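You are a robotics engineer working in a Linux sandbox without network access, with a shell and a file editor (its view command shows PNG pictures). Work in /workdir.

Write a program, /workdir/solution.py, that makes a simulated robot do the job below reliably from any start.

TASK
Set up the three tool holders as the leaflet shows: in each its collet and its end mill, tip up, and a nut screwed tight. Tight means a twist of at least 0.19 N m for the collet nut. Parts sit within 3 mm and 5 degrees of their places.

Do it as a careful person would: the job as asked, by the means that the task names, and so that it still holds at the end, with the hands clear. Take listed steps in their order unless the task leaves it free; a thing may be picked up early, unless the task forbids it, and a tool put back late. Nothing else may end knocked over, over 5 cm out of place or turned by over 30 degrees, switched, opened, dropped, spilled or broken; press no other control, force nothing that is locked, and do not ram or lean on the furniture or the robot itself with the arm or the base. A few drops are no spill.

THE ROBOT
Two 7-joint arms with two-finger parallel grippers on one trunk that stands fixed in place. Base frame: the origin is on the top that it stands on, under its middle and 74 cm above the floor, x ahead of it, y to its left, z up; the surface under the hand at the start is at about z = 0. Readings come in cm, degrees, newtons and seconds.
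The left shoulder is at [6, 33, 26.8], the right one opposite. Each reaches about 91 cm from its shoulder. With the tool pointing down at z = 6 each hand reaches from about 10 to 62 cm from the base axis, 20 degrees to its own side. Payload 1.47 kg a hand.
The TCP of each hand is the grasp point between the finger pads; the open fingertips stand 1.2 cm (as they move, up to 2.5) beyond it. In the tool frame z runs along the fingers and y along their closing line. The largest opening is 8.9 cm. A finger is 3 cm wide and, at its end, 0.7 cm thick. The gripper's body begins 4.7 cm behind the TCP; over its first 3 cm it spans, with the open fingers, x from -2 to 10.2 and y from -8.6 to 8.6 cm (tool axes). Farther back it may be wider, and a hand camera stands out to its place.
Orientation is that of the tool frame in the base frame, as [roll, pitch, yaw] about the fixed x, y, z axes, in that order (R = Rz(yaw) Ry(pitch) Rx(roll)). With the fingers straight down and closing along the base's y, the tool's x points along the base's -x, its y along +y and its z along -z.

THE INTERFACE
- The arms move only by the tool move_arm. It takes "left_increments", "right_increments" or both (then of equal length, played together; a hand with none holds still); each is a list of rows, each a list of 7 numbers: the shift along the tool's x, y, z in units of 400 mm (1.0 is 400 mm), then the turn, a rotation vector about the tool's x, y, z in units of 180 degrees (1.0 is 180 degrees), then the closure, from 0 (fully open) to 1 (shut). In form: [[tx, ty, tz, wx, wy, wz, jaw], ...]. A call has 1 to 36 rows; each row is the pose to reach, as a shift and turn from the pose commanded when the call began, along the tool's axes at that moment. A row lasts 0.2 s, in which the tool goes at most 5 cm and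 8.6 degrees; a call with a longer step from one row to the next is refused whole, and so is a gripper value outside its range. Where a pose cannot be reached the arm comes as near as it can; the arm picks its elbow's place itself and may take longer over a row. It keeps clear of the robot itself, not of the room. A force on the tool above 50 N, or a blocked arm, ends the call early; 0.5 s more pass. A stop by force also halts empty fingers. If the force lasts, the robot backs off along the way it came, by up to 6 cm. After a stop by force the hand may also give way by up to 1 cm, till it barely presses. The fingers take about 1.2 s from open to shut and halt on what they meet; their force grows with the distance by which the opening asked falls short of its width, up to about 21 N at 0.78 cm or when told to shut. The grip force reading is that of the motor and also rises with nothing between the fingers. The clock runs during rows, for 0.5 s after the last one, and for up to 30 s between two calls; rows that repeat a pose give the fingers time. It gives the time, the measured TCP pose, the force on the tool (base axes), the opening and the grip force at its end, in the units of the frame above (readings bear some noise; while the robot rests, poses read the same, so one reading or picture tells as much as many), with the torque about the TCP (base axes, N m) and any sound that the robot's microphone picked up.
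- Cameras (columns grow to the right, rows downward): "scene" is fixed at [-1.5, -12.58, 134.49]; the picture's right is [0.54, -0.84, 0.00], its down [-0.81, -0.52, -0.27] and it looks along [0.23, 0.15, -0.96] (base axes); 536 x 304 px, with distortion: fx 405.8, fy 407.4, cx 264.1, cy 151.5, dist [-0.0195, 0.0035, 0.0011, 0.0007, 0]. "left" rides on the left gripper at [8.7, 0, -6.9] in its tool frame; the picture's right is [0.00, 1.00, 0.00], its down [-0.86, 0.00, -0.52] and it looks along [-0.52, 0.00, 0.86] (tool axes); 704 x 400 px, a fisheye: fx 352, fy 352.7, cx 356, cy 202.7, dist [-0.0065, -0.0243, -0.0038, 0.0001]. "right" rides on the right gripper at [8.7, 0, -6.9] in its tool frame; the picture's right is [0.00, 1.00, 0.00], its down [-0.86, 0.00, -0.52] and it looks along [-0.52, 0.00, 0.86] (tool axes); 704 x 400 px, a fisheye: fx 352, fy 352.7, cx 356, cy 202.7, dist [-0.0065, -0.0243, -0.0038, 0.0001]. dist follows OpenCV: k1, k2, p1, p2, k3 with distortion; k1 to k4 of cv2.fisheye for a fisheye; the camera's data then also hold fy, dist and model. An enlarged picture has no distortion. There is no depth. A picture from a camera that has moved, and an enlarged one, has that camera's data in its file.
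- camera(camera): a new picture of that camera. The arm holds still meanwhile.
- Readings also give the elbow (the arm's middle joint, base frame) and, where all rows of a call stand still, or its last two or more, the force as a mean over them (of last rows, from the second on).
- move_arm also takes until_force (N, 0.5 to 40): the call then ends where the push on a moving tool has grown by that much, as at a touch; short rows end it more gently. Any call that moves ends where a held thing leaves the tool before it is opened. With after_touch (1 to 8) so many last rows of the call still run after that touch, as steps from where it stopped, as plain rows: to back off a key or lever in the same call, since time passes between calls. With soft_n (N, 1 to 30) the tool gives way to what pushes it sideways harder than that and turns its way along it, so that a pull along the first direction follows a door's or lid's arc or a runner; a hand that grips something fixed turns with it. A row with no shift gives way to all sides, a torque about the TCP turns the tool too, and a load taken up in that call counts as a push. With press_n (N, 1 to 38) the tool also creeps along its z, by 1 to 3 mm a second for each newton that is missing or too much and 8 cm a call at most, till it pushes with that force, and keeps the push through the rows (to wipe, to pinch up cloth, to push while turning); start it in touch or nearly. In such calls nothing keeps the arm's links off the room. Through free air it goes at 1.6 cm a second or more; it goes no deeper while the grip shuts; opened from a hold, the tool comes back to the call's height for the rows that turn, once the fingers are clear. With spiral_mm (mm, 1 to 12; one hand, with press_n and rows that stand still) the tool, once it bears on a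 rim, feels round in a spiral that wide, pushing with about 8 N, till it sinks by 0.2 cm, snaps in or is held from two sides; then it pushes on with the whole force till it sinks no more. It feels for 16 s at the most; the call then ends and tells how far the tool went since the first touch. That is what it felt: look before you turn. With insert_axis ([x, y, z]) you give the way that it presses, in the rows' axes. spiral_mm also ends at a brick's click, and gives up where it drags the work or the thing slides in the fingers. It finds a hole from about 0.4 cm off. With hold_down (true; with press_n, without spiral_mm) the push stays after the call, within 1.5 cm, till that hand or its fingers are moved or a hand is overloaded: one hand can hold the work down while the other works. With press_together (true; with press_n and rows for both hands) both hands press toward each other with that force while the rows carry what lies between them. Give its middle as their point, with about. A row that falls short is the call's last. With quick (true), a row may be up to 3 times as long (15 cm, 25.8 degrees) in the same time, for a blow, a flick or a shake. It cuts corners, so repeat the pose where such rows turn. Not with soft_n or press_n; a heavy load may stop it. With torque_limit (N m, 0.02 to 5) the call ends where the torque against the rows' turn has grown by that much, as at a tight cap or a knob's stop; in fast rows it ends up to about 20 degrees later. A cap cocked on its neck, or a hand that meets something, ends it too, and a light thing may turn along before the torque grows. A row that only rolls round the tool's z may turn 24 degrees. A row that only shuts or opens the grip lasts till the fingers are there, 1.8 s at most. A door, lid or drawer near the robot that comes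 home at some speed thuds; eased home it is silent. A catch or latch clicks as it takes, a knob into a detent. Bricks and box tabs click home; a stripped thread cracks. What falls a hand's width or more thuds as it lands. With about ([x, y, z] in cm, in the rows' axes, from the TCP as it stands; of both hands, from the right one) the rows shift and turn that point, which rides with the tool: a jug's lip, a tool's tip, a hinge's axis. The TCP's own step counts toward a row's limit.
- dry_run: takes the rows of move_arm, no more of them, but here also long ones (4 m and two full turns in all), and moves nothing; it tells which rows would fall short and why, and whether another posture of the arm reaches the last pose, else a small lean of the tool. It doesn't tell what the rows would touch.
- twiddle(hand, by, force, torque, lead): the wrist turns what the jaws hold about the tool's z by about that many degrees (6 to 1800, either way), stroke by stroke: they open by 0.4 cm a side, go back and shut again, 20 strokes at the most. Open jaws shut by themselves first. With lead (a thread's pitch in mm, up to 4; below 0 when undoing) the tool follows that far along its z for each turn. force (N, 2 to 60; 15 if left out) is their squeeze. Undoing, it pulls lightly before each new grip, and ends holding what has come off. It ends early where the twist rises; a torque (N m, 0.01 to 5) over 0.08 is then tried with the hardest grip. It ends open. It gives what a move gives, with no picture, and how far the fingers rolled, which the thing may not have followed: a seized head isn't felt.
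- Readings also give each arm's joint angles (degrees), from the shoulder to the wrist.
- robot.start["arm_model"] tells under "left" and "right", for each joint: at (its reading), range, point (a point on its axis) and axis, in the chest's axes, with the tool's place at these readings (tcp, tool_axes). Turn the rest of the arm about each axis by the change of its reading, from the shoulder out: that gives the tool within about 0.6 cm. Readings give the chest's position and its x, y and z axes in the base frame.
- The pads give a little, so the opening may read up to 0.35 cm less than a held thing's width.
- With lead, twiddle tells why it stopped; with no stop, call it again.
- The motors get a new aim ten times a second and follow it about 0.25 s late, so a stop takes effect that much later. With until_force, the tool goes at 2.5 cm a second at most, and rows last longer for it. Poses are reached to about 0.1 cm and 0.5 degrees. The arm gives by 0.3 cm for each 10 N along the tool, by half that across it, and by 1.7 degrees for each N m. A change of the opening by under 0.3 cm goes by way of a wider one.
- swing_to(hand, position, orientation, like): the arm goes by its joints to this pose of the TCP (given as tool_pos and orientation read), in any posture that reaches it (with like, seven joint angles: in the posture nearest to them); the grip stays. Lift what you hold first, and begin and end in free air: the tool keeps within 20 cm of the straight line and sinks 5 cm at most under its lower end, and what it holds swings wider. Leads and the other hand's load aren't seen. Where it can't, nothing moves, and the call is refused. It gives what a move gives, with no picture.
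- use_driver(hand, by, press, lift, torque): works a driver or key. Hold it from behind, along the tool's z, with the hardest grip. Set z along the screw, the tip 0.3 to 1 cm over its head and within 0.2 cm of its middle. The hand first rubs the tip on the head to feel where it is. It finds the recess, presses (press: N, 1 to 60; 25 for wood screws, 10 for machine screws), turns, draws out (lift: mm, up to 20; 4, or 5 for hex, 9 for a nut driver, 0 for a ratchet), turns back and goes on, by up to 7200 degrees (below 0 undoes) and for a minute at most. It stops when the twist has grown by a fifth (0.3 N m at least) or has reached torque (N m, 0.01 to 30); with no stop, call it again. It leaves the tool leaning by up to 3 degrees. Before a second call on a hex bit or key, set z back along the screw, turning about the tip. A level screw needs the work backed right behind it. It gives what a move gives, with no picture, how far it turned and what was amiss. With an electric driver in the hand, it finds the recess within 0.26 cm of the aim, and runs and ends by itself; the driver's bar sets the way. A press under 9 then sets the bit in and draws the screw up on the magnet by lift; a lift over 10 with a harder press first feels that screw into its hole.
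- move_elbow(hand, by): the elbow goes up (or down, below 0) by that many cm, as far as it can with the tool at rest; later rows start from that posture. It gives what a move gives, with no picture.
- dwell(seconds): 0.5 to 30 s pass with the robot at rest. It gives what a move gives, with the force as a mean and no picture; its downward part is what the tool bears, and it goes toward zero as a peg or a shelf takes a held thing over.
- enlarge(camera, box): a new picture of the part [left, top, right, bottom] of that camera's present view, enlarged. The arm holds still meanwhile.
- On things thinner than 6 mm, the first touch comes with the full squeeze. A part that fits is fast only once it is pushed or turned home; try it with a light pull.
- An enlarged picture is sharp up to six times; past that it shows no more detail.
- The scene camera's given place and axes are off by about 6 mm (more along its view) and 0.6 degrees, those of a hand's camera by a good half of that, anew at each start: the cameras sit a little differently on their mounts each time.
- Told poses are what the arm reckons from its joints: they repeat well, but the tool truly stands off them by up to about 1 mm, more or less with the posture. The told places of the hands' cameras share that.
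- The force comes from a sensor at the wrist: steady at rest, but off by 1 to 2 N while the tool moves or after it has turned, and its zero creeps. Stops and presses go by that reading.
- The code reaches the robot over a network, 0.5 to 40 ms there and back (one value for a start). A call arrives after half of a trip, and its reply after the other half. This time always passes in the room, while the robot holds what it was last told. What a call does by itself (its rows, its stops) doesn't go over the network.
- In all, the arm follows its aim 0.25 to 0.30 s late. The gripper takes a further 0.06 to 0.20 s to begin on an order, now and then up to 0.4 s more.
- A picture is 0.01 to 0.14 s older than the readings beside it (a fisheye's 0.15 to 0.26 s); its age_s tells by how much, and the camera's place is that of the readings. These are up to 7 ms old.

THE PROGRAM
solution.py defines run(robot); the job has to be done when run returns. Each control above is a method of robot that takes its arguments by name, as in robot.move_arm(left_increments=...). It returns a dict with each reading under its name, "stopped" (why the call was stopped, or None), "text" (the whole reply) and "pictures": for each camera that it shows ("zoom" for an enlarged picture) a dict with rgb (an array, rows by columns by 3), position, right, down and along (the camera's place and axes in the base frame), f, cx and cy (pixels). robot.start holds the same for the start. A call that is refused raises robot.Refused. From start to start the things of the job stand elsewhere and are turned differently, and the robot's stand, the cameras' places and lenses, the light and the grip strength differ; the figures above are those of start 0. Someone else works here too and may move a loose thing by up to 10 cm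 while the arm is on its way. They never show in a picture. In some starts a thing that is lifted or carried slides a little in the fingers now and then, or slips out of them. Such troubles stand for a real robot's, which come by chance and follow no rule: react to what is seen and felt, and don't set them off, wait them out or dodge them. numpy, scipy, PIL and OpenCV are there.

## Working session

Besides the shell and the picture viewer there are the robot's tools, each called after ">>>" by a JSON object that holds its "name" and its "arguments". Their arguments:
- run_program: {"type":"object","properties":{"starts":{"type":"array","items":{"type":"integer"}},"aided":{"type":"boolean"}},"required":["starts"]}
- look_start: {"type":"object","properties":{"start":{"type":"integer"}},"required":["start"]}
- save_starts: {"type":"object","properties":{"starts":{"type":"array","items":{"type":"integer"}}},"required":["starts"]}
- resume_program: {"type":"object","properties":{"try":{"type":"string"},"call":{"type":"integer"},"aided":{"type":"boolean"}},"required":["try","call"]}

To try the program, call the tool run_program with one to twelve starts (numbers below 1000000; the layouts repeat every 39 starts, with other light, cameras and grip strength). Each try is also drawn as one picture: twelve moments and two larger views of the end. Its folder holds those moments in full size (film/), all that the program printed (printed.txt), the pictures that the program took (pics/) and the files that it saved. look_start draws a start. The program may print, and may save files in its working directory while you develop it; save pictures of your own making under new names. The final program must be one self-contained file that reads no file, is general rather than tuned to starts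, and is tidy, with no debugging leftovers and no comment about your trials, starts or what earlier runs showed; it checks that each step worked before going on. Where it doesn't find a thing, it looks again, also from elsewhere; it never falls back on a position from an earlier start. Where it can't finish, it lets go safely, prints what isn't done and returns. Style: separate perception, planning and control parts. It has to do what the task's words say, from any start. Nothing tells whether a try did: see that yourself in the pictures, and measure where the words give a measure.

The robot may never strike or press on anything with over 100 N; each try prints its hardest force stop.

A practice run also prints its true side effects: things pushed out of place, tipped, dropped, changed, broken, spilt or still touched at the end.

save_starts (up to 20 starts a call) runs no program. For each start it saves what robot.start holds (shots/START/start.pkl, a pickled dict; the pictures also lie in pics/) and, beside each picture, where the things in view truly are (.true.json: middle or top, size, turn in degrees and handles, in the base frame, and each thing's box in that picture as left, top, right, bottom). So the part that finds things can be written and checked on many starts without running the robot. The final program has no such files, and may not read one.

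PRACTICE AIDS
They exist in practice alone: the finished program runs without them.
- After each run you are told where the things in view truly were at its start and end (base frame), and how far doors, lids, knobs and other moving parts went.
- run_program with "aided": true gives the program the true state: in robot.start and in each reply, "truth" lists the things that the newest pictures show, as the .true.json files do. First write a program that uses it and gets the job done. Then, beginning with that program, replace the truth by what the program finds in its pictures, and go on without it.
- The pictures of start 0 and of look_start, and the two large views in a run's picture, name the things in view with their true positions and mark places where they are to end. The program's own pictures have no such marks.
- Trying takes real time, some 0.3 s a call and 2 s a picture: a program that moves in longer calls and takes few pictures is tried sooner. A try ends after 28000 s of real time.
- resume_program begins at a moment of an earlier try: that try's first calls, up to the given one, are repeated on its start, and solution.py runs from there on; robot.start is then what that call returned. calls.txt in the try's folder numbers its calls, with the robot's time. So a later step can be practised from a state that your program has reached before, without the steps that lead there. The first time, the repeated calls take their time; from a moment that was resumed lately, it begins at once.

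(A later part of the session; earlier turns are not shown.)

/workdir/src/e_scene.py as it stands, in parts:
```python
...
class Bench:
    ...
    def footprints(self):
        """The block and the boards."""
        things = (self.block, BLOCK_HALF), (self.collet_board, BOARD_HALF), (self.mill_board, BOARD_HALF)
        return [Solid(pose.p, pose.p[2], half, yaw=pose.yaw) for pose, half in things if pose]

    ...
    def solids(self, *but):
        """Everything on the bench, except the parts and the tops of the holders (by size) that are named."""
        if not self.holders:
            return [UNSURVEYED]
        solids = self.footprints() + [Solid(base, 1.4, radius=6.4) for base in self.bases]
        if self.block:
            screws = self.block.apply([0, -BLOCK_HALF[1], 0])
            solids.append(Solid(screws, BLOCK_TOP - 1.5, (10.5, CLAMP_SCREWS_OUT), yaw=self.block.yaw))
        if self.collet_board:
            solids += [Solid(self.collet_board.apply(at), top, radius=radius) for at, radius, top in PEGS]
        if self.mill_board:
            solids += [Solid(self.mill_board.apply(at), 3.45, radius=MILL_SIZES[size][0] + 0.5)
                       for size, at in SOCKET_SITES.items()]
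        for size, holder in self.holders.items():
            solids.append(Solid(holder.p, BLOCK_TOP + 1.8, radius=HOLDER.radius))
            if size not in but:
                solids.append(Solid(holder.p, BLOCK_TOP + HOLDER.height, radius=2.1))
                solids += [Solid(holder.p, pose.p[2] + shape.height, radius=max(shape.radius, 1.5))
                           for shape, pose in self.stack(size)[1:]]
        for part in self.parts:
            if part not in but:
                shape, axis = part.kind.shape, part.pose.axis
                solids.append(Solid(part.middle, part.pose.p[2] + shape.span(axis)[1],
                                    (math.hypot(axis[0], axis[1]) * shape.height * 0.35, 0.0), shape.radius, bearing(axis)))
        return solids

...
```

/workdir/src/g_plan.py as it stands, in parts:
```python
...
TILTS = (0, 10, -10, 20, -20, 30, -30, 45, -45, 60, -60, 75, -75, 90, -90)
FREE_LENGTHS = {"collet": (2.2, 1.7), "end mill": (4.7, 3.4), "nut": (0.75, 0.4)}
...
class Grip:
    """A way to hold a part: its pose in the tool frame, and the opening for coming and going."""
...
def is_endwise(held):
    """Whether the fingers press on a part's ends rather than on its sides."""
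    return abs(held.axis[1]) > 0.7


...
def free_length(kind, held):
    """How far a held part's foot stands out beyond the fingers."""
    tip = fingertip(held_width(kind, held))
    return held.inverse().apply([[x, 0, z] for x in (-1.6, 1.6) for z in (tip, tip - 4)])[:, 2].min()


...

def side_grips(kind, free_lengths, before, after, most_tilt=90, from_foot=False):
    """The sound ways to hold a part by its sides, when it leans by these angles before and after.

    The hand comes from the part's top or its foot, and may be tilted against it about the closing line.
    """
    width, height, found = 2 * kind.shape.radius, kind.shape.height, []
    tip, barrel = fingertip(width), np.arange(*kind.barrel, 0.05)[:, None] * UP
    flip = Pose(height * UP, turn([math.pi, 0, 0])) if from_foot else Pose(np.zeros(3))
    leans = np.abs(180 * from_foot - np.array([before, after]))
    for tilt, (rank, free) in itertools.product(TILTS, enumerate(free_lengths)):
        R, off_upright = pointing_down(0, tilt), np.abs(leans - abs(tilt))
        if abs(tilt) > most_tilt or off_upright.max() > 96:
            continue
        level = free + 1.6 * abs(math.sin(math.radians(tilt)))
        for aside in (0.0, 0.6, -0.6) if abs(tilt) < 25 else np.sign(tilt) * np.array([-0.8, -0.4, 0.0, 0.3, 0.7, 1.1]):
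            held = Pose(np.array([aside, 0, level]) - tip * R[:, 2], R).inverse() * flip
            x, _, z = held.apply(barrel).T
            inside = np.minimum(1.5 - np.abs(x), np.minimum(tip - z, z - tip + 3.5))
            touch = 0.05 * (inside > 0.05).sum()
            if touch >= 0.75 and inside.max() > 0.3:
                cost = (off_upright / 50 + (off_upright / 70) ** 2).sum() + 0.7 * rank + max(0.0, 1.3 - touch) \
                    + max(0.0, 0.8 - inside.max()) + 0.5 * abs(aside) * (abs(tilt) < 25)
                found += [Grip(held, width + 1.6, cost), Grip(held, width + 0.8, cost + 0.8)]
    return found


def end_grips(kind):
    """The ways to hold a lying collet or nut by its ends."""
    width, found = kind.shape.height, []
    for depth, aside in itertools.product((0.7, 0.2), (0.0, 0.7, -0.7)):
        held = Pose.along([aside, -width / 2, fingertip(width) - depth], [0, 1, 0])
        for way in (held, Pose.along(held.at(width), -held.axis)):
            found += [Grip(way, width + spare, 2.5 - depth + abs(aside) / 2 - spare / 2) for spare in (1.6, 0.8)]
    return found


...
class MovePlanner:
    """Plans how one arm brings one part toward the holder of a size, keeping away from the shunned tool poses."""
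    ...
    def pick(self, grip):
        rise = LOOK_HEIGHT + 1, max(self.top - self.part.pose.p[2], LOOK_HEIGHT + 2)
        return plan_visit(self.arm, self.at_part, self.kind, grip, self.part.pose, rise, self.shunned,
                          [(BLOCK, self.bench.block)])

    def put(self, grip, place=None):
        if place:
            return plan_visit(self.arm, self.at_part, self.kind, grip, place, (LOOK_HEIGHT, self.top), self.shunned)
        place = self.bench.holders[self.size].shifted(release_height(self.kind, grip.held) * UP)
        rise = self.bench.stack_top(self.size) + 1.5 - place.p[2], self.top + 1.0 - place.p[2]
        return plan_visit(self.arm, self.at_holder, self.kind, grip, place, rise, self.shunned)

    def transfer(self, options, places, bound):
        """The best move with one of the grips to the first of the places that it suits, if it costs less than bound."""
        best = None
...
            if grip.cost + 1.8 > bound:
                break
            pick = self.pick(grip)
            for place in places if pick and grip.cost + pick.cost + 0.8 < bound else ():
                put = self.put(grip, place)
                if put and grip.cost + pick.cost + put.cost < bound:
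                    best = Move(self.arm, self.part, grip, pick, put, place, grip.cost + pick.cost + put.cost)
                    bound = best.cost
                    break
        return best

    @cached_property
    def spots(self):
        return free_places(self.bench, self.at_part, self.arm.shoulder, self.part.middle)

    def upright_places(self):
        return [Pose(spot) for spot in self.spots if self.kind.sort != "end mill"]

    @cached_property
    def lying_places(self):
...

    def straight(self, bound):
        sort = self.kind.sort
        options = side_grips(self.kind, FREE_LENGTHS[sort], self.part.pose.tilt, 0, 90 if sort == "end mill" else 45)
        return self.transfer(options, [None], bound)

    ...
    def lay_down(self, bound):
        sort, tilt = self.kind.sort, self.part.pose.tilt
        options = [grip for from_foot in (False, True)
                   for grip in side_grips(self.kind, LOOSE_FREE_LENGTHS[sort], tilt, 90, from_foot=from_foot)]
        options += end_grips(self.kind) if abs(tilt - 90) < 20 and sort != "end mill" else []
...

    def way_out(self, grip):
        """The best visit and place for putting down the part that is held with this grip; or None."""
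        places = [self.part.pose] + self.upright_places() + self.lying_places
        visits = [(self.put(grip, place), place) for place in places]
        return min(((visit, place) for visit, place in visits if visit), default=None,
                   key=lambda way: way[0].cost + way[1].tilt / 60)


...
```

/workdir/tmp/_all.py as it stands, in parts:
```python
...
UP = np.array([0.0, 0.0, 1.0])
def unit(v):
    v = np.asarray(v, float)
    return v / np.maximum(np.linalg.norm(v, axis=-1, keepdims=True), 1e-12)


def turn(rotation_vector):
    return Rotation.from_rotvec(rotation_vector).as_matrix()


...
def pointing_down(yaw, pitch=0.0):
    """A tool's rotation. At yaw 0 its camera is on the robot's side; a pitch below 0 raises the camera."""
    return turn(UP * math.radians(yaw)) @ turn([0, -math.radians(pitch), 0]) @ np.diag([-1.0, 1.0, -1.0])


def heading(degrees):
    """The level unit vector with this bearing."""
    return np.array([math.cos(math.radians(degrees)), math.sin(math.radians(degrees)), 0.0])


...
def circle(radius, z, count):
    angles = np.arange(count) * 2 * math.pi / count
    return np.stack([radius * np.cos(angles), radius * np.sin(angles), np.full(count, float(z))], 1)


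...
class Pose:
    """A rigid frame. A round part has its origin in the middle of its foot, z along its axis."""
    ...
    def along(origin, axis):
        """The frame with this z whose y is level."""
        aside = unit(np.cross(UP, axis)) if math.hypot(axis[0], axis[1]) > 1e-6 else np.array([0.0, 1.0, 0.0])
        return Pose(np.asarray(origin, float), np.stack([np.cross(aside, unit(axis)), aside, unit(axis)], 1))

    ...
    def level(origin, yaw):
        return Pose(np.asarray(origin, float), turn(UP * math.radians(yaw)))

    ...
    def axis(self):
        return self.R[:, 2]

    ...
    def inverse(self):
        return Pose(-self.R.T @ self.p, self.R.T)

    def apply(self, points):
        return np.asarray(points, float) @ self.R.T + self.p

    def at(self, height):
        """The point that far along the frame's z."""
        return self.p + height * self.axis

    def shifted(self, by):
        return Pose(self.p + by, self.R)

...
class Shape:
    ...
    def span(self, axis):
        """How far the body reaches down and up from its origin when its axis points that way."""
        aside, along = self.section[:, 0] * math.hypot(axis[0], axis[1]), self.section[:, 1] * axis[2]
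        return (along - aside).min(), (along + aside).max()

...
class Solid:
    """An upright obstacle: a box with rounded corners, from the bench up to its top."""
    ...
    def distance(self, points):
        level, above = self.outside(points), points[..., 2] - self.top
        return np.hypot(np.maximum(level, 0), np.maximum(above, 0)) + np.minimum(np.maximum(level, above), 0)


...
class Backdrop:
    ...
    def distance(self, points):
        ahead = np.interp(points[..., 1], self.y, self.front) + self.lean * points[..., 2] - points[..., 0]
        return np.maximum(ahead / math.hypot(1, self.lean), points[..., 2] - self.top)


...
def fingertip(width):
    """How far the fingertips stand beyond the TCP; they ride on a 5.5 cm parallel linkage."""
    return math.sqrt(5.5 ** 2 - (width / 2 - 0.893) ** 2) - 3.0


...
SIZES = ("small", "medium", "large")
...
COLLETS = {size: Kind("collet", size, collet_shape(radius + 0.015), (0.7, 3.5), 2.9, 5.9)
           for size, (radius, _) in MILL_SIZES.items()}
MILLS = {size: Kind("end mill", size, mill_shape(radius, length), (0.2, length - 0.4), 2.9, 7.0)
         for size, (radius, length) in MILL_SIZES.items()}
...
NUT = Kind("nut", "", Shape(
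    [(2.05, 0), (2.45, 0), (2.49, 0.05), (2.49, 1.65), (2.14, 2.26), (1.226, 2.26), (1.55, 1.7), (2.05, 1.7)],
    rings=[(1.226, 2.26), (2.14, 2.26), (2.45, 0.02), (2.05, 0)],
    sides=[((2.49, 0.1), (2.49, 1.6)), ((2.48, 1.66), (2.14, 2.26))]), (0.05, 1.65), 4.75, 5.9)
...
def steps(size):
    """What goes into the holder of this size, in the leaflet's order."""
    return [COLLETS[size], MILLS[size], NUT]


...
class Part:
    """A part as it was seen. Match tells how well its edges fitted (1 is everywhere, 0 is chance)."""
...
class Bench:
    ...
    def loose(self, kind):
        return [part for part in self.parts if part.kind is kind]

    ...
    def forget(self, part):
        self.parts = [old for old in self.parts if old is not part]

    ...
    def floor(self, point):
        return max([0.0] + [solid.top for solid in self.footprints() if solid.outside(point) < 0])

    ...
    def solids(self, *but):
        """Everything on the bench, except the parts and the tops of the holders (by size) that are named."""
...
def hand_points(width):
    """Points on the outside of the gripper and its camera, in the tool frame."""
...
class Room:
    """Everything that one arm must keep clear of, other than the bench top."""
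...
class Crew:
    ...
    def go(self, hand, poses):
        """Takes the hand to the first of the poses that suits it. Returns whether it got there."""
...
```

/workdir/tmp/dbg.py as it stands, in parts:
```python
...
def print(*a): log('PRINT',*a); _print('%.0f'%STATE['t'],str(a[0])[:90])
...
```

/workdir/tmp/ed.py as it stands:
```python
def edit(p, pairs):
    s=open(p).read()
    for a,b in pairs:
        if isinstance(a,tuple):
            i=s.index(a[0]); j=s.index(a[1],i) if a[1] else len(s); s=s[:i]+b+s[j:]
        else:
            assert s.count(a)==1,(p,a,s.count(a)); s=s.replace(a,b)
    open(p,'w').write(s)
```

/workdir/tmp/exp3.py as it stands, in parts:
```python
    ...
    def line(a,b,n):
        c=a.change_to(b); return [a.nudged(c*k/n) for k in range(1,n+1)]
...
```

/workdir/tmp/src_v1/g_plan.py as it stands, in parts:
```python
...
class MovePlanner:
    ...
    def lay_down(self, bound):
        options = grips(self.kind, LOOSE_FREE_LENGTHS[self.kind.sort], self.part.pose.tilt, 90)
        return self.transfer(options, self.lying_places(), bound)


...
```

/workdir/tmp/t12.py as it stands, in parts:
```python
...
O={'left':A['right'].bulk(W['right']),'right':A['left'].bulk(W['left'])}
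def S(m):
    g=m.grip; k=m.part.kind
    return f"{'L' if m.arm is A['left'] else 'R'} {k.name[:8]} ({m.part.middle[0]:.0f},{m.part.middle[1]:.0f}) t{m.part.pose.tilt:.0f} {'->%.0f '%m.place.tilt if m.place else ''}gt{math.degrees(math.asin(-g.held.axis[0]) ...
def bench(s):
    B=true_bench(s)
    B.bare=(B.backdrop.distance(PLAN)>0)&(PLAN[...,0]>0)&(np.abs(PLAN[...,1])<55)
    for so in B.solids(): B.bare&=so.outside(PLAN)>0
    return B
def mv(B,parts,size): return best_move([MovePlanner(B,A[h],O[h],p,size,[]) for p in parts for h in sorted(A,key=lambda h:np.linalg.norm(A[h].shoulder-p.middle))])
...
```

```bash
cd /workdir && python - <<'EOF'
exec(open('tmp/ed.py').read())
edit('src/g_plan.py',[
(('    def lying_places(self):','    def straight(self'),'''    @cached_property
    def lying_places(self):
        """Places to lay the part down so that it is handy to take up again from its top end; the handiest first."""
        shape, rated = self.kind.shape, []
        grip = min(side_grips(self.kind, FREE_LENGTHS[self.kind.sort], 90, 0, 45), key=lambda grip: grip.cost)
        for (rank, spot), angle in itertools.product(enumerate(self.spots), range(0, 360, 45)):
            place = Pose.along(spot + shape.radius * UP - heading(angle) * shape.height / 2, heading(angle))
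            visit = self.put(grip, place)
            rated += [(visit.cost + 0.3 * rank, place)] if visit else []
        return [place for _, place in sorted(rated, key=lambda entry: entry[0])[:6]]

'''),
('return self.transfer(options, self.lying_places(), bound)','return self.transfer(options, self.lying_places, bound)'),
('self.upright_places() + self.lying_places()','self.upright_places() + self.lying_places'),
('''        best = None
        for grip in sorted(options, key=lambda grip: grip.cost):
''','''        best = None
        for grip in sorted(options, key=lambda grip: grip.cost) if places else ():
'''),
])
EOF
cat > tmp/t26.py <<'EOF'
# random drops: can the planner get the part home?
a=sys.argv if 'sys' in dir() else None
import sys; args=sys.argv[1:]; sys.argv=sys.argv[:1]
exec(open('/workdir/tmp/t12.py').read())
rng=np.random.default_rng(int(args[0])); res=[]
for n in range(int(args[1])):
    s=int(rng.integers(39)); B=bench(s); size=SIZES[rng.integers(3)]; j=rng.integers(3); k=steps(size)[j]
    if not B.loose(k): continue
    for z in SIZES:
        B.fitted[z]=steps(z)[:j+(SIZES.index(z)<SIZES.index(size))]
    old=B.loose(k)[0]; B.forget(old)
    for z in SIZES:
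        for f in B.fitted[z]:
            if B.loose(f): B.forget(B.loose(f)[0])
    sh=k.shape
    for t in range(500):
        mid=old.middle+(B.holders[size].p-old.middle)*rng.uniform(0,1)**1.5+rng.normal(0,5,3); mid[2]=0
        tilt=90 if j==1 else rng.choice([90,90,90,0,180] if j==0 else [0,180,180,90])
        ax=heading(rng.uniform(0,360))*math.sin(math.radians(tilt))+UP*math.cos(math.radians(tilt))
        p=Pose.along(mid-ax*sh.height/2,ax); p=p.shifted(UP*(B.floor(mid)-p.p[2]-sh.span(ax)[0]))
        pts=p.apply(np.concatenate([circle(sh.radius,z,12) for z in np.linspace(.1,sh.height-.1,6)]))
        if Room(B.solids(),B.backdrop,[(b,b+20*UP,5) for b in B.bases]).distance(pts[None]).min()>-.02 and mid[0]>3: break
    part=Part(k,p,1); B.parts.append(part); out=[]; t0=time.time(); ok=False
    gap=Room([x for x in B.solids(part) if x.top>B.floor(mid)+1],B.backdrop,[]).distance(pts[None]).min()
    for step in range(4):
        m=mv(B,[part],size)
        if m is None: out.append('NONE'); break
        B.forget(part); out.append(S(m)+(' END' if is_endwise(m.grip.held) else ''))
        if not m.place: ok=True; break
        part=Part(k,m.place,1); B.parts.append(part)
    res.append((ok,len(out)))
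    if not ok or len(out)>2: print(s,k.name,p.at(sh.height/2).round(1),'ax',ax.round(1),'gap%.1f'%gap,'%.0fs'%(time.time()-t0),' | '.join(out),flush=True)
print(len(res),sum(r[0] for r in res),np.bincount([r[1] for r in res]))
EOF
python tmp/t12.py 12 19 | cut -c1-300; (timeout 500 python tmp/t26.py 1 45 > tmp/a.txt & timeout 500 python tmp/t26.py 2 45 > tmp/b.txt; wait); cat tmp/a.txt tmp/b.txt | cut -c1-300
```

```text
12 11s medium collet NONE | L nut (19,28) t0 gt30 fr0.4 o1.6 c2.6+1.2+0.9
19 19s medium collet NONE | L nut (26,30) t18 gt10 fr0.4 o1.6 c1.5+2.1+0.7 | L nut (18,28) t0 gt30 fr0.4 o1.6 c2.6+1.3+0.9
37 small end mill [ 25.7 -16.7   1.2] ax [-0.7 -0.7  0. ] gap0.9 6s NONE
17 large end mill [ 28.6 -20.2   1.6] ax [ 0.5 -0.8  0. ] gap0.6 4s NONE
37 small end mill [27.   2.4  7.8] ax [-0.5 -0.9  0. ] gap1.4 5s NONE
16 medium end mill [ 26.3 -11.7   1.4] ax [ 0.7 -0.7  0. ] gap0.0 5s NONE
12 medium collet [47.1 15.9  2. ] ax [ 0.  0. -1.] gap5.9 0s NONE
5 small collet [40.3 14.3  1.5] ax [-0.1 -1.   0. ] gap0.6 6s NONE
32 medium end mill [ 41.5 -27.7   0.6] ax [-0.2  1.   0. ] gap4.6 3s NONE
20 small end mill [ 29.5 -12.9   1.2] ax [ 1. -0.  0.] gap2.3 3s NONE
15 small collet [38.6 18.7  9.4] ax [ 0. -0. -1.] gap0.9 0s NONE
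15 small collet [47.8 14.9  1.5] ax [-0.8 -0.6  0. ] gap3.6 13s NONE
28 small collet [34.6 11.7  8.9] ax [ 0.3 -1.   0. ] gap0.6 7s NONE
37 nut [23.5  1.1  8.5] ax [ 0.  0. -1.] gap1.2 6s NONE
14 large end mill [ 36.6 -27.5   1.6] ax [-0.1 -1.   0. ] gap0.8 2s NONE
5 small end mill [ 24.1 -19.6   1.2] ax [-0.4  0.9  0. ] gap2.6 5s NONE
29 large collet [46.9 27.3  2. ] ax [-0. -0. -1.] gap3.8 1s NONE
29 medium end mill [ 29.2 -11.5   1.4] ax [-0.7 -0.7  0. ] gap0.6 5s NONE
37 small collet [43.1 10.   2. ] ax [ 0. -0. -1.] gap4.2 0s NONE
7 small end mill [27.1 -5.5  7.8] ax [-0.3  1.   0. ] gap1.2 6s NONE
3 large end mill [ 36.3 -18.4   1.6] ax [-0.6 -0.8  0. ] gap0.1 3s NONE
17 medium end mill [ 35.3 -20.8   1.4] ax [-1.  -0.2  0. ] gap1.7 4s NONE
27 large collet [33.3  5.5  1.5] ax [-0.9 -0.4  0. ] gap1.0 8s NONE
10 large collet [33.1  4.   8.9] ax [-0.5 -0.9  0. ] gap1.4 7s NONE
45 23 [ 0 34 11]
32 small collet [ 8.7 20.9  1.5] ax [0.4 0.9 0. ] gap3.5 6s NONE
34 small end mill [ 32.3 -24.3   1.2] ax [ 0.2 -1.   0. ] gap0.6 3s NONE
19 medium end mill [ 37.  -18.2   0.6] ax [ 1.  -0.2  0. ] gap1.3 4s NONE
30 medium collet [20.7 27.4  1.5] ax [-1.   0.1  0. ] gap4.1 7s NONE
17 medium end mill [ 32.6 -27.7   1.4] ax [1.  0.1 0. ] gap1.5 2s NONE
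1 small end mill [20.8  4.5  7.8] ax [-0.4  0.9  0. ] gap0.6 7s NONE
0 small collet [38.3 15.6  9.4] ax [ 0.  0. -1.] gap4.6 0s NONE
14 medium collet [47.4 17.7  2. ] ax [ 0.  0. -1.] gap1.9 1s NONE
18 medium end mill [ 26.2 -14.9   1.4] ax [ 1.  -0.2  0. ] gap1.0 3s NONE
7 small collet [41.5 30.   1.5] ax [-1.  0.  0.] gap0.7 9s NONE
6 small end mill [ 20.1 -22.8   0.4] ax [-0.  1.  0.] gap6.2 4s NONE
10 small collet [13.7 13.2  1.5] ax [ 0.5 -0.9  0. ] gap1.1 11s NONE
37 medium end mill [ 26.6 -22.2   1.4] ax [ 0.2 -1.   0. ] gap0.8 4s NONE
28 medium collet [20.1  3.1  1.5] ax [ 0.7 -0.7  0. ] gap1.5 8s NONE
18 small collet [19.5 10.5  9.4] ax [ 0.  0. -1.] gap4.0 1s NONE
32 large end mill [  9.  -12.5   0.8] ax [0.3 0.9 0. ] gap0.6 5s NONE
25 medium collet [12.3 12.7  1.5] ax [-0.7 -0.7  0. ] gap9.9 13s NONE
5 small end mill [ 23.3 -18.7   1.2] ax [0.5 0.9 0. ] gap0.8 4s NONE
10 small end mill [ 24.4 -12.4   1.2] ax [-0.9  0.4  0. ] gap1.4 5s NONE
34 medium end mill [ 30.7 -33.9   1.4] ax [1.  0.2 0. ] gap2.0 3s NONE
10 medium end mill [33.4  1.3  8. ] ax [-0.4 -0.9  0. ] gap0.9 4s NONE
10 large collet [42.1 16.9  1.5] ax [ 0.3 -0.9  0. ] gap0.8 5s NONE
45 23 [ 0 30 15]
```

```bash
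cd /workdir && cat > tmp/t27.py <<'EOF'
import sys; args=sys.argv[1:]; sys.argv=sys.argv[:1]
exec(open('/workdir/tmp/t12.py').read())
B=bench(6)
def D(k,g):
    return 'gt%.0f fr%.1f c%.1f'%(math.degrees(math.atan2(-g.held.axis[0],-g.held.axis[2])),free_length(k,g.held),g.cost)
def lowest(k,g,tilt):
    fr=Pose.along([0,0,k.shape.radius],[1,0,0]); 
    return max((fr*Pose.level(np.zeros(3),s)*g.held.inverse()).apply(hand_points(g.opening))[:,2].min() for s in range(0,360,15))
for k in (COLLETS['small'],MILLS['small'],MILLS['large'],NUT):
    G=sorted(side_grips(k,FREE_LENGTHS[k.sort],90,0,90),key=lambda g:g.cost)
    print(k.name,len(G)); print('   ',' | '.join(D(k,g)+' z%.2f'%lowest(k,g,90) for g in G if g.opening>2*k.shape.radius+1 )[:1500])
EOF
python tmp/t27.py
```

```text
small collet 152
    gt45 fr2.2 c2.8 z-0.63 | gt-45 fr2.2 c2.8 z-0.63 | gt30 fr2.2 c3.0 z-0.91 | gt-30 fr2.2 c3.0 z-3.03 | gt60 fr2.2 c3.1 z-0.27 | gt-60 fr2.2 c3.1 z-0.27 | gt30 fr2.2 c3.3 z-0.51 | gt-30 fr2.2 c3.3 z-2.75 | gt60 fr2.2 c3.3 z0.13 | gt-60 fr2.2 c3.3 z0.13 | gt45 fr1.7 c3.3 z-0.63 | gt-45 fr1.7 c3.3 z-0.63 | gt75 fr2.2 c3.3 z0.13 | gt-75 fr2.2 c3.3 z0.13 | gt45 fr1.7 c3.4 z-0.23 | gt-45 fr1.7 c3.4 z-0.23 | gt45 fr2.2 c3.4 z-0.23 | gt-45 fr2.2 c3.4 z-0.23 | gt30 fr1.7 c3.4 z-0.51 | gt30 fr1.7 c3.4 z-0.91 | gt-30 fr1.7 c3.4 z-2.75 | gt-30 fr1.7 c3.4 z-3.03 | gt60 fr1.7 c3.4 z-0.27 | gt-60 fr1.7 c3.4 z-0.27 | gt60 fr1.7 c3.4 z0.13 | gt-60 fr1.7 c3.4 z0.13 | gt75 fr2.2 c3.4 z0.53 | gt-75 fr2.2 c3.4 z0.53 | gt10 fr2.2 c3.5 z-2.50 | gt-10 fr2.2 c3.5 z-4.22 | gt-0 fr2.2 c3.5 z-4.30 | gt20 fr2.2 c3.6 z-1.18 | gt-20 fr2.2 c3.6 z-3.93 | gt90 fr2.2 c3.6 z0.55 | gt-90 fr2.2 c3.6 z0.55 | gt30 fr1.7 c3.6 z-0.11 | gt-30 fr1.7 c3.6 z-2.46 | gt10 fr2.2 c3.7 z-3.10 | gt-10 fr2.2 c3.7 z-4.52 | gt75 fr1.7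 c3.7 z0.13 | gt-75 fr1.7 c3.7 z0.13 | gt90 fr2.2 c3.7 z0.95 | gt-90 fr2.2 c3.7 z0.95 | gt20 fr1.7 c3.7 z-0.58 | gt-20 fr1.7 c3.7 z-3.63 | gt75 fr1.7 c3.8 z0.53 | gt-75 fr1.7 c3.8 z0.53 | gt-0 fr2.2 c3.8 z-4.86 | gt-0 fr2.2 c3.8 z-3.70 | gt30 fr1.7 c3.8 z0.19 | gt-30 fr1.7 c3.8 z-2.25 | gt10 fr1.7 c3.8 z-2.50 | gt-10 fr1.7 c3.8 z-4.22 | gt20 fr1.7 c3.9 z-1.18 | gt-20 fr1.7 c3.9 z-3.93 | gt10 fr2.2 c3.9 z-1.90 | gt-10 fr2.2 c3.9 z-3.92 | gt45 fr1.7 c3.9 z0.17 | gt-45 fr1.7 c3.9 z0.17 | gt10 fr1.7 c4.1 
small end mill 228
    gt45 fr4.7 c2.6 z-1.04 | gt45 fr4.7 c2.6 z-1.44 | gt45 fr4.7 c2.6 z-1.84 | gt-45 fr4.7 c2.6 z-1.04 | gt-45 fr4.7 c2.6 z-1.44 | gt-45 fr4.7 c2.6 z-1.84 | gt30 fr4.7 c2.7 z-0.99 | gt30 fr4.7 c2.7 z-1.29 | gt30 fr4.7 c2.7 z-1.69 | gt30 fr4.7 c2.7 z-2.09 | gt-30 fr4.7 c2.7 z-3.22 | gt-30 fr4.7 c2.7 z-3.37 | gt-30 fr4.7 c2.7 z-3.57 | gt-30 fr4.7 c2.7 z-3.77 | gt60 fr4.7 c2.7 z-1.11 | gt60 fr4.7 c2.7 z-1.51 | gt-60 fr4.7 c2.7 z-1.11 | gt-60 fr4.7 c2.7 z-1.51 | gt60 fr4.7 c2.8 z-0.71 | gt-60 fr4.7 c2.8 z-0.71 | gt45 fr4.7 c2.8 z-0.74 | gt-45 fr4.7 c2.8 z-0.74 | gt30 fr4.7 c2.9 z-0.59 | gt-30 fr4.7 c2.9 z-3.02 | gt20 fr4.7 c2.9 z-1.67 | gt-20 fr4.7 c2.9 z-4.04 | gt75 fr4.7 c3.0 z-0.73 | gt75 fr4.7 c3.0 z-1.13 | gt-75 fr4.7 c3.0 z-0.73 | gt-75 fr4.7 c3.0 z-1.13 | gt10 fr4.7 c3.1 z-3.60 | gt-10 fr4.7 c3.1 z-5.22 | gt20 fr4.7 c3.2 z-2.27 | gt-20 fr4.7 c3.2 z-4.34 | gt75 fr4.7 c3.3 z-0.33 | gt-75 fr4.7 c3.3 z-0.33 | gt45 fr3.4 c3.3 z-1.04 | gt45 fr3.4 c3.3 z-1.44 | gt45 fr3.4 c3.3 z-1.84 | gt-45 fr3.4 c3.3 z-1.04 | gt-45 fr3.4 c3.3 z-1.44 | gt-45 fr3.4 c3.3 z-1.84 | gt20 fr4.7 c3.4 z-1.07 | gt-20 fr4.7 c3.4 z-3.74 | gt45 fr3.4 c3.4 z-0.74 | gt-45 fr3.4 c3.4 z-0.74 | gt30 fr3.4 c3.4 z-0.99 | gt30 fr3.4 c3.4 z-1.29 | gt30 fr3.4 c3.4 z-1.69 | gt30 fr3.4 c3.4 z-2.09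 | gt-30 fr3.4 c3.4 z-3.22 | gt-30 fr3.4 c3.4 z-3.37 | gt-30 fr3.4 c3.4 z-3.57 | gt-30 fr3.4 c3.4 z-3.77 | gt60 fr3.4 c3.4 z-1.11 | gt60 fr3.4 c3.4 z-1.51 | gt-60 fr3.4 c3.4 z-1.11 | gt-60 fr3.4 c3.4 z-1.51 | gt10 fr4.7 c3.4 z-4.2
large end mill 232
    gt45 fr4.7 c2.6 z-0.60 | gt45 fr4.7 c2.6 z-1.00 | gt45 fr4.7 c2.6 z-1.40 | gt-45 fr4.7 c2.6 z-0.60 | gt-45 fr4.7 c2.6 z-1.00 | gt-45 fr4.7 c2.6 z-1.40 | gt45 fr4.7 c2.7 z-0.30 | gt-45 fr4.7 c2.7 z-0.30 | gt30 fr4.7 c2.7 z-0.56 | gt30 fr4.7 c2.7 z-0.86 | gt30 fr4.7 c2.7 z-1.26 | gt30 fr4.7 c2.7 z-1.66 | gt-30 fr4.7 c2.7 z-2.94 | gt-30 fr4.7 c2.7 z-3.15 | gt-30 fr4.7 c2.7 z-3.44 | gt-30 fr4.7 c2.7 z-3.72 | gt60 fr4.7 c2.7 z-0.66 | gt60 fr4.7 c2.7 z-1.06 | gt-60 fr4.7 c2.7 z-0.66 | gt-60 fr4.7 c2.7 z-1.06 | gt60 fr4.7 c2.8 z-0.26 | gt-60 fr4.7 c2.8 z-0.26 | gt30 fr4.7 c2.9 z-0.16 | gt-30 fr4.7 c2.9 z-2.66 | gt20 fr4.7 c2.9 z-1.26 | gt-20 fr4.7 c2.9 z-3.72 | gt60 fr4.7 c3.0 z0.04 | gt-60 fr4.7 c3.0 z0.04 | gt75 fr4.7 c3.0 z-0.27 | gt75 fr4.7 c3.0 z-0.67 | gt-75 fr4.7 c3.0 z-0.27 | gt-75 fr4.7 c3.0 z-0.67 | gt45 fr4.7 c3.1 z0.10 | gt-45 fr4.7 c3.1 z0.10 | gt10 fr4.7 c3.1 z-3.19 | gt-10 fr4.7 c3.1 z-4.82 | gt20 fr4.7 c3.2 z-1.86 | gt-20 fr4.7 c3.2 z-4.02 | gt75 fr4.7 c3.2 z0.13 | gt-75 fr4.7 c3.2 z0.13 | gt45 fr3.4 c3.3 z-0.60 | gt45 fr3.4 c3.3 z-1.00 | gt45 fr3.4 c3.3 z-1.40 | gt-45 fr3.4 c3.3 z-0.60 | gt-45 fr3.4 c3.3 z-1.00 | gt-45 fr3.4 c3.3 z-1.40 | gt20 fr4.7 c3.4 z-0.66 | gt-20 fr4.7 c3.4 z-3.42 | gt45 fr3.4 c3.4 z-0.30 | gt-45 fr3.4 c3.4 z-0.30 | gt30 fr3.4 c3.4 z-0.56 | gt30 fr3.4 c3.4 z-0.86 | gt30 fr3.4 c3.4 z-1.26 | gt30 fr3.4 c3.4 z-1.66 | gt-30 fr3.4 c3.4 z-2.94 | gt-30 fr3.4 c3.4 z-3.15 | gt-30 fr3.4 c3.4 z-3.44 | gt-30 fr3.4 c3.4 z-3.72 | gt60 fr3.4 c3.4 z-0.66 | gt
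nut 80
    gt45 fr0.4 c3.6 z0.48 | gt-45 fr0.4 c3.6 z0.48 | gt30 fr0.4 c3.8 z0.16 | gt-30 fr0.4 c3.8 z-2.11 | gt60 fr0.4 c3.8 z0.86 | gt-60 fr0.4 c3.8 z0.86 | gt-0 fr0.8 c4.0 z-3.31 | gt90 fr0.8 c4.1 z1.70 | gt-90 fr0.8 c4.1 z1.70 | gt60 fr0.4 c4.1 z1.26 | gt-60 fr0.4 c4.1 z1.26 | gt30 fr0.4 c4.1 z0.56 | gt-30 fr0.4 c4.1 z-1.83 | gt75 fr0.4 c4.1 z1.28 | gt-75 fr0.4 c4.1 z1.28 | gt90 fr0.8 c4.1 z2.10 | gt-90 fr0.8 c4.1 z2.10 | gt75 fr0.4 c4.2 z1.68 | gt-75 fr0.4 c4.2 z1.68 | gt10 fr0.4 c4.2 z-1.54 | gt-10 fr0.4 c4.2 z-4.10 | gt-0 fr0.8 c4.3 z-3.89 | gt-0 fr0.8 c4.3 z-2.71 | gt-0 fr0.4 c4.3 z-3.31 | gt20 fr0.4 c4.3 z-0.26 | gt-20 fr0.4 c4.3 z-3.54 | gt90 fr0.4 c4.4 z1.70 | gt-90 fr0.4 c4.4 z1.70 | gt10 fr0.4 c4.4 z-2.14 | gt-10 fr0.4 c4.4 z-4.40 | gt90 fr0.4 c4.5 z2.10 | gt-90 fr0.4 c4.5 z2.10 | gt90 fr0.8 c4.5 z2.50 | gt-90 fr0.8 c4.5 z2.50 | gt-0 fr0.4 c4.6 z-3.89 | gt-0 fr0.4 c4.6 z-2.71 | gt10 fr0.4 c4.7 z-0.94 | gt-10 fr0.4 c4.7 z-3.80 | gt90 fr0.4 c4.9 z2.50 | gt-90 fr0.4 c4.9 z2.50
```

```bash
cd /workdir && python - <<'EOF'
exec(open('tmp/ed.py').read())
edit('src/g_plan.py',[
(('def side_grips','def end_grips'),'''def finger_offsets(kind, tilt, lying):
    """How far aside of a part's axis the middle of the fingertips may go. Under a lying part there is the floor."""
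    if lying:
        depths = np.unique(np.minimum([0.7, 1.1, 1.5, 2.0], kind.shape.radius - 0.12))
        return np.sign(tilt) * (depths - 1.6 * math.cos(math.radians(tilt))) if abs(tilt) > 25 else ()
    return np.sign(tilt) * np.array([-0.8, -0.4, 0.0, 0.3, 0.7, 1.1]) if abs(tilt) > 25 else (0.0, 0.6, -0.6)


def side_grips(kind, free_lengths, before, after, most_tilt=90, from_foot=False):
    """The sound ways to hold a part by its sides, when it leans by these angles before and after.

    The hand comes from the part's top or its foot, and may be tilted against it about the closing line.
    """
    width, height, found = 2 * kind.shape.radius, kind.shape.height, []
    tip, barrel = fingertip(width), np.arange(*kind.barrel, 0.05)[:, None] * UP
    flip = Pose(height * UP, turn([math.pi, 0, 0])) if from_foot else Pose(np.zeros(3))
    leans = np.abs(180 * from_foot - np.array([before, after]))
    for tilt, (rank, free) in itertools.product(TILTS, enumerate(free_lengths)):
        R, off_upright = pointing_down(0, tilt), np.abs(leans - abs(tilt))
        if abs(tilt) > most_tilt or off_upright.max() > 96:
            continue
        level = free + 1.6 * abs(math.sin(math.radians(tilt)))
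        for aside in finger_offsets(kind, tilt, np.abs(leans - 90).min() < 20):
            held = Pose(np.array([aside, 0, level]) - tip * R[:, 2], R).inverse() * flip
            x, _, z = held.apply(barrel).T
            inside = np.minimum(1.5 - np.abs(x), np.minimum(tip - z, z - tip + 3.5))
            touch = 0.05 * (inside > 0.05).sum()
            if touch >= 0.75 and inside.max() > 0.25:
                cost = (off_upright / 50 + (off_upright / 70) ** 2).sum() + 0.7 * rank + max(0.0, 1.3 - touch) \\
                    + max(0.0, 0.8 - inside.max()) + 0.5 * abs(aside) * (abs(tilt) < 25)
                found += [Grip(held, width + 1.6, cost), Grip(held, width + 0.8, cost + 0.8)]
    return found


'''),
('''        grip = min(side_grips(self.kind, FREE_LENGTHS[self.kind.sort], 90, 0, 45), key=lambda grip: grip.cost)
''','''        grip = min(side_grips(self.kind, FREE_LENGTHS[self.kind.sort], 90, 0), key=lambda grip: grip.cost)
'''),
])
edit('src/e_scene.py',[
('''        solids = self.footprints() + [Solid(base, 1.4, radius=6.4) for base in self.bases]
''','''        solids = [replace(solid, top=solid.top - 0.22) for solid in self.footprints()]   # fingers may graze these tops
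        solids += [Solid(base, 1.4, radius=6.4) for base in self.bases]
''')])
EOF
python tmp/t12.py 12 19 | cut -c1-300; (timeout 540 python tmp/t26.py 1 45 > tmp/a.txt & timeout 540 python tmp/t26.py 2 45 > tmp/b.txt; wait); cat tmp/a.txt tmp/b.txt | cut -c1-300
```

```text
12 25s L medium c (49,24) t90 ->90 gt90 fr-0.1 o1.6 c0.1+1.1+1.0 | L medium c (48,30) t90 ->0 gt45 fr1.0 o1.6 c2.8+1.9+1.1 | L medium c (47,44) t0 gt-0 fr2.2 o1.6 c0.1+0.7+0.7 | L nut (19,28) t0 gt30 fr0.4 o1.6 c2.6+1.2+0.9
19 37s L medium c (38,8) t90 ->90 gt90 fr-0.1 o1.6 c0.1+1.3+1.2 | L medium c (17,8) t90 ->0 gt-45 fr1.0 o1.6 c2.8+1.4+1.5 | L medium c (18,14) t0 gt-0 fr2.2 o1.6 c0.1+1.8+0.7 | L nut (18,28) t0 gt30 fr0.4 o1.6 c2.6+1.3+0.9
Still running in the background as job /tmp/bash_jobs.1000/462d1542fbaa (pid 5262).
```

```bash
cd /workdir && cat tmp/a.txt tmp/b.txt | cut -c1-260
```

```text
17 large end mill [ 28.6 -20.2   1.6] ax [ 0.5 -0.8  0. ] gap0.6 4s NONE
32 medium end mill [ 41.5 -27.7   0.6] ax [-0.2  1.   0. ] gap4.6 3s NONE
20 small end mill [ 29.5 -12.9   1.2] ax [ 1. -0.  0.] gap2.3 3s NONE
15 small collet [31.7 20.6  1.5] ax [-0.9 -0.4  0. ] gap0.1 26s R small co (32,21) t90 ->90 gt0 fr2.0 o2.7 c1.8+2.1+0.8 END | L small co (48,-6) t90 ->0 gt45 fr1.0 o1.6 c2.8+1.9+1.5 | R small co (16,-14) t0 gt10 fr2.2 o1.6 c0.8+1.0+0.7
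35 medium collet [37.3 23.   2.3] ax [-1.   0.2  0. ] gap8.5 27s L medium c (37,23) t90 ->90 gt0 fr2.0 o2.7 c1.0+1.2+0.7 END | L medium c (46,24) t90 ->90 gt-90 fr-0.1 o1.6 c0.0+0.8+0.9 | L medium c (46,24) t90 gt30 fr1.7 o1.6 c4.1+2.0+0.8
35 large collet [ 7.7 15.3  1.5] ax [ 1.  -0.2  0. ] gap8.6 58s R large co (8,15) t90 ->90 gt90 fr1.0 o1.6 c0.1+2.4+0.8 | R large co (46,-2) t90 ->90 gt-90 fr1.0 o1.6 c0.0+0.9+0.9 | R large co (46,-2) t90 ->90 gt-90 fr1.0 o1.6 c0.0+0.9+0.9 | R large co (46,-2)
34 large collet [37.6 17.8  2.8] ax [ 0. -0. -1.] gap6.0 36s L large co (38,18) t180 ->90 gt-45 fr-2.0 o1.6 c2.8+1.3+2.0 | L large co (48,10) t90 ->0 gt-60 fr1.0 o1.6 c2.8+2.0+1.9 | L large co (47,38) t0 gt-0 fr2.2 o1.6 c0.1+0.7+0.6
22 small end mill [ 18.  -17.9   1.2] ax [ 1.  -0.1  0. ] gap0.5 3s NONE
4 small collet [44.5 -6.5  1.5] ax [0.9 0.5 0. ] gap1.6 35s R small co (45,-6) t90 ->90 gt-90 fr-0.1 o1.6 c0.1+2.1+0.9 | R small co (47,-17) t90 ->90 gt-90 fr-0.1 o1.6 c0.0+0.9+0.9 | R small co (47,-17) t90 ->90 gt-90 fr-0.1 o1.6 c0.0+0.9+0.9 | R small co (47,
35 medium collet [39.8  1.9  2. ] ax [-0.  0. -1.] gap0.4 15s R medium c (40,2) t180 ->90 gt60 fr-1.7 o0.8 c4.4+3.0+1.0 | L medium c (46,-2) t90 ->0 gt45 fr1.0 o1.6 c2.8+1.9+1.2 | L medium c (46,14) t0 gt-0 fr2.2 o1.6 c0.1+0.7+0.6
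32 small collet [ 8.7 20.9  1.5] ax [0.4 0.9 0. ] gap3.5 26s L small co (9,21) t90 ->90 gt0 fr2.0 o1.9 c1.9+2.4+0.8 END | L small co (28,40) t90 ->0 gt45 fr1.0 o1.6 c2.8+1.7+0.9 | L small co (28,40) t0 gt-0 fr2.2 o1.6 c0.1+1.6+0.7
19 medium end mill [ 37.  -18.2   0.6] ax [ 1.  -0.2  0. ] gap1.3 5s NONE
30 medium collet [20.7 27.4  1.5] ax [-1.   0.1  0. ] gap4.1 23s L medium c (21,27) t90 ->90 gt-0 fr2.0 o2.7 c1.5+1.5+0.8 END | L medium c (28,40) t90 ->0 gt45 fr1.0 o1.6 c2.8+1.6+0.9 | L medium c (28,40) t0 gt-0 fr2.2 o1.6 c0.1+1.6+0.7
1 small end mill [20.8  4.5  7.8] ax [-0.4  0.9  0. ] gap0.6 3s NONE
14 medium collet [47.4 17.7  2. ] ax [ 0.  0. -1.] gap1.9 23s L medium c (47,18) t180 ->90 gt-30 fr-2.0 o1.6 c2.8+1.0+2.1 | L medium c (48,8) t90 ->0 gt45 fr1.0 o1.6 c2.8+1.9+1.2 | L medium c (47,6) t0 gt-0 fr2.2 o1.6 c0.1+0.7+0.7
7 small collet [41.5 30.   1.5] ax [-1.  0.  0.] gap0.7 10s L small co (42,30) t90 ->90 gt90 fr-0.1 o1.6 c0.1+2.4+0.8 | L small co (44,38) t90 ->0 gt45 fr1.0 o1.6 c2.8+1.6+0.9 | L small co (36,42) t0 gt-0 fr2.2 o1.6 c0.1+0.8+0.7
6 small end mill [ 20.1 -22.8   0.4] ax [-0.  1.  0.] gap6.2 3s NONE
10 small collet [13.7 13.2  1.5] ax [ 0.5 -0.9  0. ] gap1.1 36s R small co (14,13) t90 ->90 gt-90 fr-0.1 o1.6 c0.1+1.5+2.0 | R small co (11,-11) t90 ->0 gt-60 fr0.5 o1.6 c3.5+1.4+1.9 | R small co (29,-35) t0 gt-0 fr2.2 o1.6 c0.1+1.4+0.7
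28 medium collet [20.1  3.1  1.5] ax [ 0.7 -0.7  0. ] gap1.5 47s L medium c (20,3) t90 ->90 gt-90 fr-0.1 o1.6 c0.1+1.9+1.2 | L medium c (16,7) t90 ->90 gt-90 fr-0.1 o1.6 c0.1+1.2+1.2 | L medium c (16,4) t90 ->90 gt-90 fr1.0 o1.6 c0.1+1.0+1.1 | L medium c (16,7
18 small collet [19.5 10.5  9.4] ax [ 0.  0. -1.] gap4.0 63s R small co (20,10) t180 ->90 gt-45 fr-2.0 o1.6 c2.8+1.5+2.6 | R small co (11,-11) t90 ->90 gt75 fr1.0 o1.6 c0.7+1.5+1.2 | R small co (29,-35) t90 ->0 gt-45 fr1.0 o1.6 c2.8+1.0+1.5 | R small co (28,-4
32 large end mill [  9.  -12.5   0.8] ax [0.3 0.9 0. ] gap0.6 3s NONE
25 medium collet [12.3 12.7  1.5] ax [-0.7 -0.7  0. ] gap9.9 31s L medium c (12,13) t90 ->90 gt90 fr-0.1 o1.6 c0.1+2.1+1.0 | R medium c (14,-10) t90 ->90 gt-90 fr1.0 o1.6 c0.1+1.3+0.9 | L medium c (12,12) t90 ->0 gt45 fr1.0 o1.6 c2.8+2.0+1.2 | L medium c (12,1
```

```bash
cd /workdir && cat > tmp/t27.py <<'EOF'
import sys; args=sys.argv[1:]; sys.argv=sys.argv[:1]
exec(open('/workdir/tmp/t12.py').read())
def D(k,g):
    return 'gt%.0f fr%.1f c%.1f'%(math.degrees(math.atan2(-g.held.axis[0],-g.held.axis[2])),free_length(k,g.held),g.cost)
def case(s,size,j,mid,ax):
    B=bench(s); k=steps(size)[j]; B.forget(B.loose(k)[0])
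    for z in SIZES:
        B.fitted[z]=steps(z)[:j+(SIZES.index(z)<SIZES.index(size))]
        for f in B.fitted[z]:
            if B.loose(f): B.forget(B.loose(f)[0])
    ax=unit(ax); part=Part(k,Pose.along(np.array(mid)-ax*k.shape.height/2,ax),1); B.parts.append(part)
    G=sorted([g for g in side_grips(k,FREE_LENGTHS[k.sort],90,0,90) if g.opening>2*k.shape.radius+1],key=lambda g:g.cost)
    print(s,k.name,mid,'holder',B.holders[size].p,'block',B.block.p,round(B.block.yaw))
    for h in A:
        P=MovePlanner(B,A[h],O[h],part,size,[]); c=lambda v:'%.1f'%v.cost if v else '-'
        t=time.time(); print('  ',h,' | '.join(D(k,g)+' %s %s'%(c(P.pick(g)),c(P.put(g))) for g in G[:6]),'%.1fs'%(time.time()-t),np.array(P.spots)[:,:2].tolist())
case(6,'small',1,[20.1,-22.8,.4],[0,1,0]); case(32,'medium',1,[41.5,-27.7,.6],[-.2,1,0]); case(20,'small',1,[29.5,-12.9,1.2],[1,0,0]); case(19,'medium',1,[37,-18.2,.6],[1,-.2,0]);case(17,'large',1,[28.6,-20.2,1.6],[.5,-.8,0])
EOF
python tmp/t27.py
```

```text
6 small end mill [20.1, -22.8, 0.4] holder [23.16 -0.32  7.4 ] block [30.05  6.13  7.4 ] 16
   left gt90 fr4.7 c4.0 - 2.9 | gt-90 fr4.7 c4.0 - 2.6 | gt90 fr3.4 c4.7 - 3.0 | gt-90 fr3.4 c4.7 - 2.6 0.3s [[15.5, -17.0], [11.0, -12.5], [50.0, 8.5]]
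   right gt90 fr4.7 c4.0 - 2.4 | gt-90 fr4.7 c4.0 - 2.4 | gt90 fr3.4 c4.7 - 2.5 | gt-90 fr3.4 c4.7 - 2.4 0.3s [[29.0, -35.0], [12.5, -11.0], [18.5, -14.0]]
32 medium end mill [41.5, -27.7, 0.6] holder [28.33 -6.7   7.4 ] block [23.62 -5.17  7.4 ] -108
   left gt75 fr4.7 c3.4 - 1.9 | gt-75 fr4.7 c3.4 - 2.0 | gt60 fr4.7 c3.7 - 1.5 | gt-60 fr4.7 c3.7 - 1.6 | gt90 fr4.7 c3.8 - 3.5 | gt-90 fr4.7 c3.8 - 2.5 0.6s [[39.5, -6.5], [44.0, 4.0], [11.0, 11.5]]
   right gt75 fr4.7 c3.4 - 1.7 | gt-75 fr4.7 c3.4 - 2.0 | gt60 fr4.7 c3.7 - 1.3 | gt-60 fr4.7 c3.7 - 1.6 | gt90 fr4.7 c3.8 - 2.1 | gt-90 fr4.7 c3.8 - 2.4 0.7s [[44.0, -27.5], [42.5, -15.5], [44.0, -35.0]]
20 small end mill [29.5, -12.9, 1.2] holder [28.32 12.5   7.4 ] block [33.74  4.78  7.4 ] -82
   left gt90 fr4.7 c4.0 - 2.2 | gt-90 fr4.7 c4.0 - 2.3 | gt90 fr3.4 c4.7 - 2.2 | gt-90 fr3.4 c4.7 - 2.3 0.3s [[15.5, -12.5], [17.0, -6.5], [11.0, -17.0]]
   right gt90 fr4.7 c4.0 - 4.7 | gt-90 fr4.7 c4.0 - 3.5 | gt90 fr3.4 c4.7 - 4.8 | gt-90 fr3.4 c4.7 - 4.9 0.2s [[15.5, -12.5], [17.0, -6.5], [29.0, -35.0]]
19 medium end mill [37, -18.2, 0.6] holder [ 36.72 -10.41   7.4 ] block [35.44 -5.63  7.4 ] -165
   left gt75 fr4.7 c3.4 - 2.6 | gt-75 fr4.7 c3.4 - 2.7 | gt60 fr4.7 c3.7 - 1.8 | gt-60 fr4.7 c3.7 - 1.9 | gt90 fr4.7 c3.8 - - | gt-90 fr4.7 c3.8 - 4.6 0.4s [[15.5, -17.0], [12.5, -11.0], [15.5, 8.5]]
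   right gt75 fr4.7 c3.4 - 1.8 | gt-75 fr4.7 c3.4 - 2.0 | gt60 fr4.7 c3.7 - 1.4 | gt-60 fr4.7 c3.7 - 1.6 | gt90 fr4.7 c3.8 - 2.2 | gt-90 fr4.7 c3.8 - 2.4 0.6s [[47.0, -20.0], [12.5, -11.0], [35.0, -45.5]]
17 large end mill [28.6, -20.2, 1.6] holder [28.86 -6.66  7.4 ] block [33.45  1.58  7.4 ] -92
   left gt60 fr4.7 c3.1 - 1.7 | gt-60 fr4.7 c3.1 - 1.9 | gt30 fr4.7 c3.2 - 0.9 | gt-30 fr4.7 c3.2 - 1.0 | gt45 fr4.7 c3.3 - 1.2 | gt-45 fr4.7 c3.3 - 1.4 1.0s [[15.5, -17.0], [14.0, -11.0], [15.5, -5.0]]
   right gt60 fr4.7 c3.1 - 1.3 | gt-60 fr4.7 c3.1 - 1.6 | gt30 fr4.7 c3.2 - 0.8 | gt-30 fr4.7 c3.2 - 1.0 | gt45 fr4.7 c3.3 - 1.0 | gt-45 fr4.7 c3.3 - 1.2 0.9s [[14.0, -11.0], [29.0, -39.5], [36.5, -39.5]]
```

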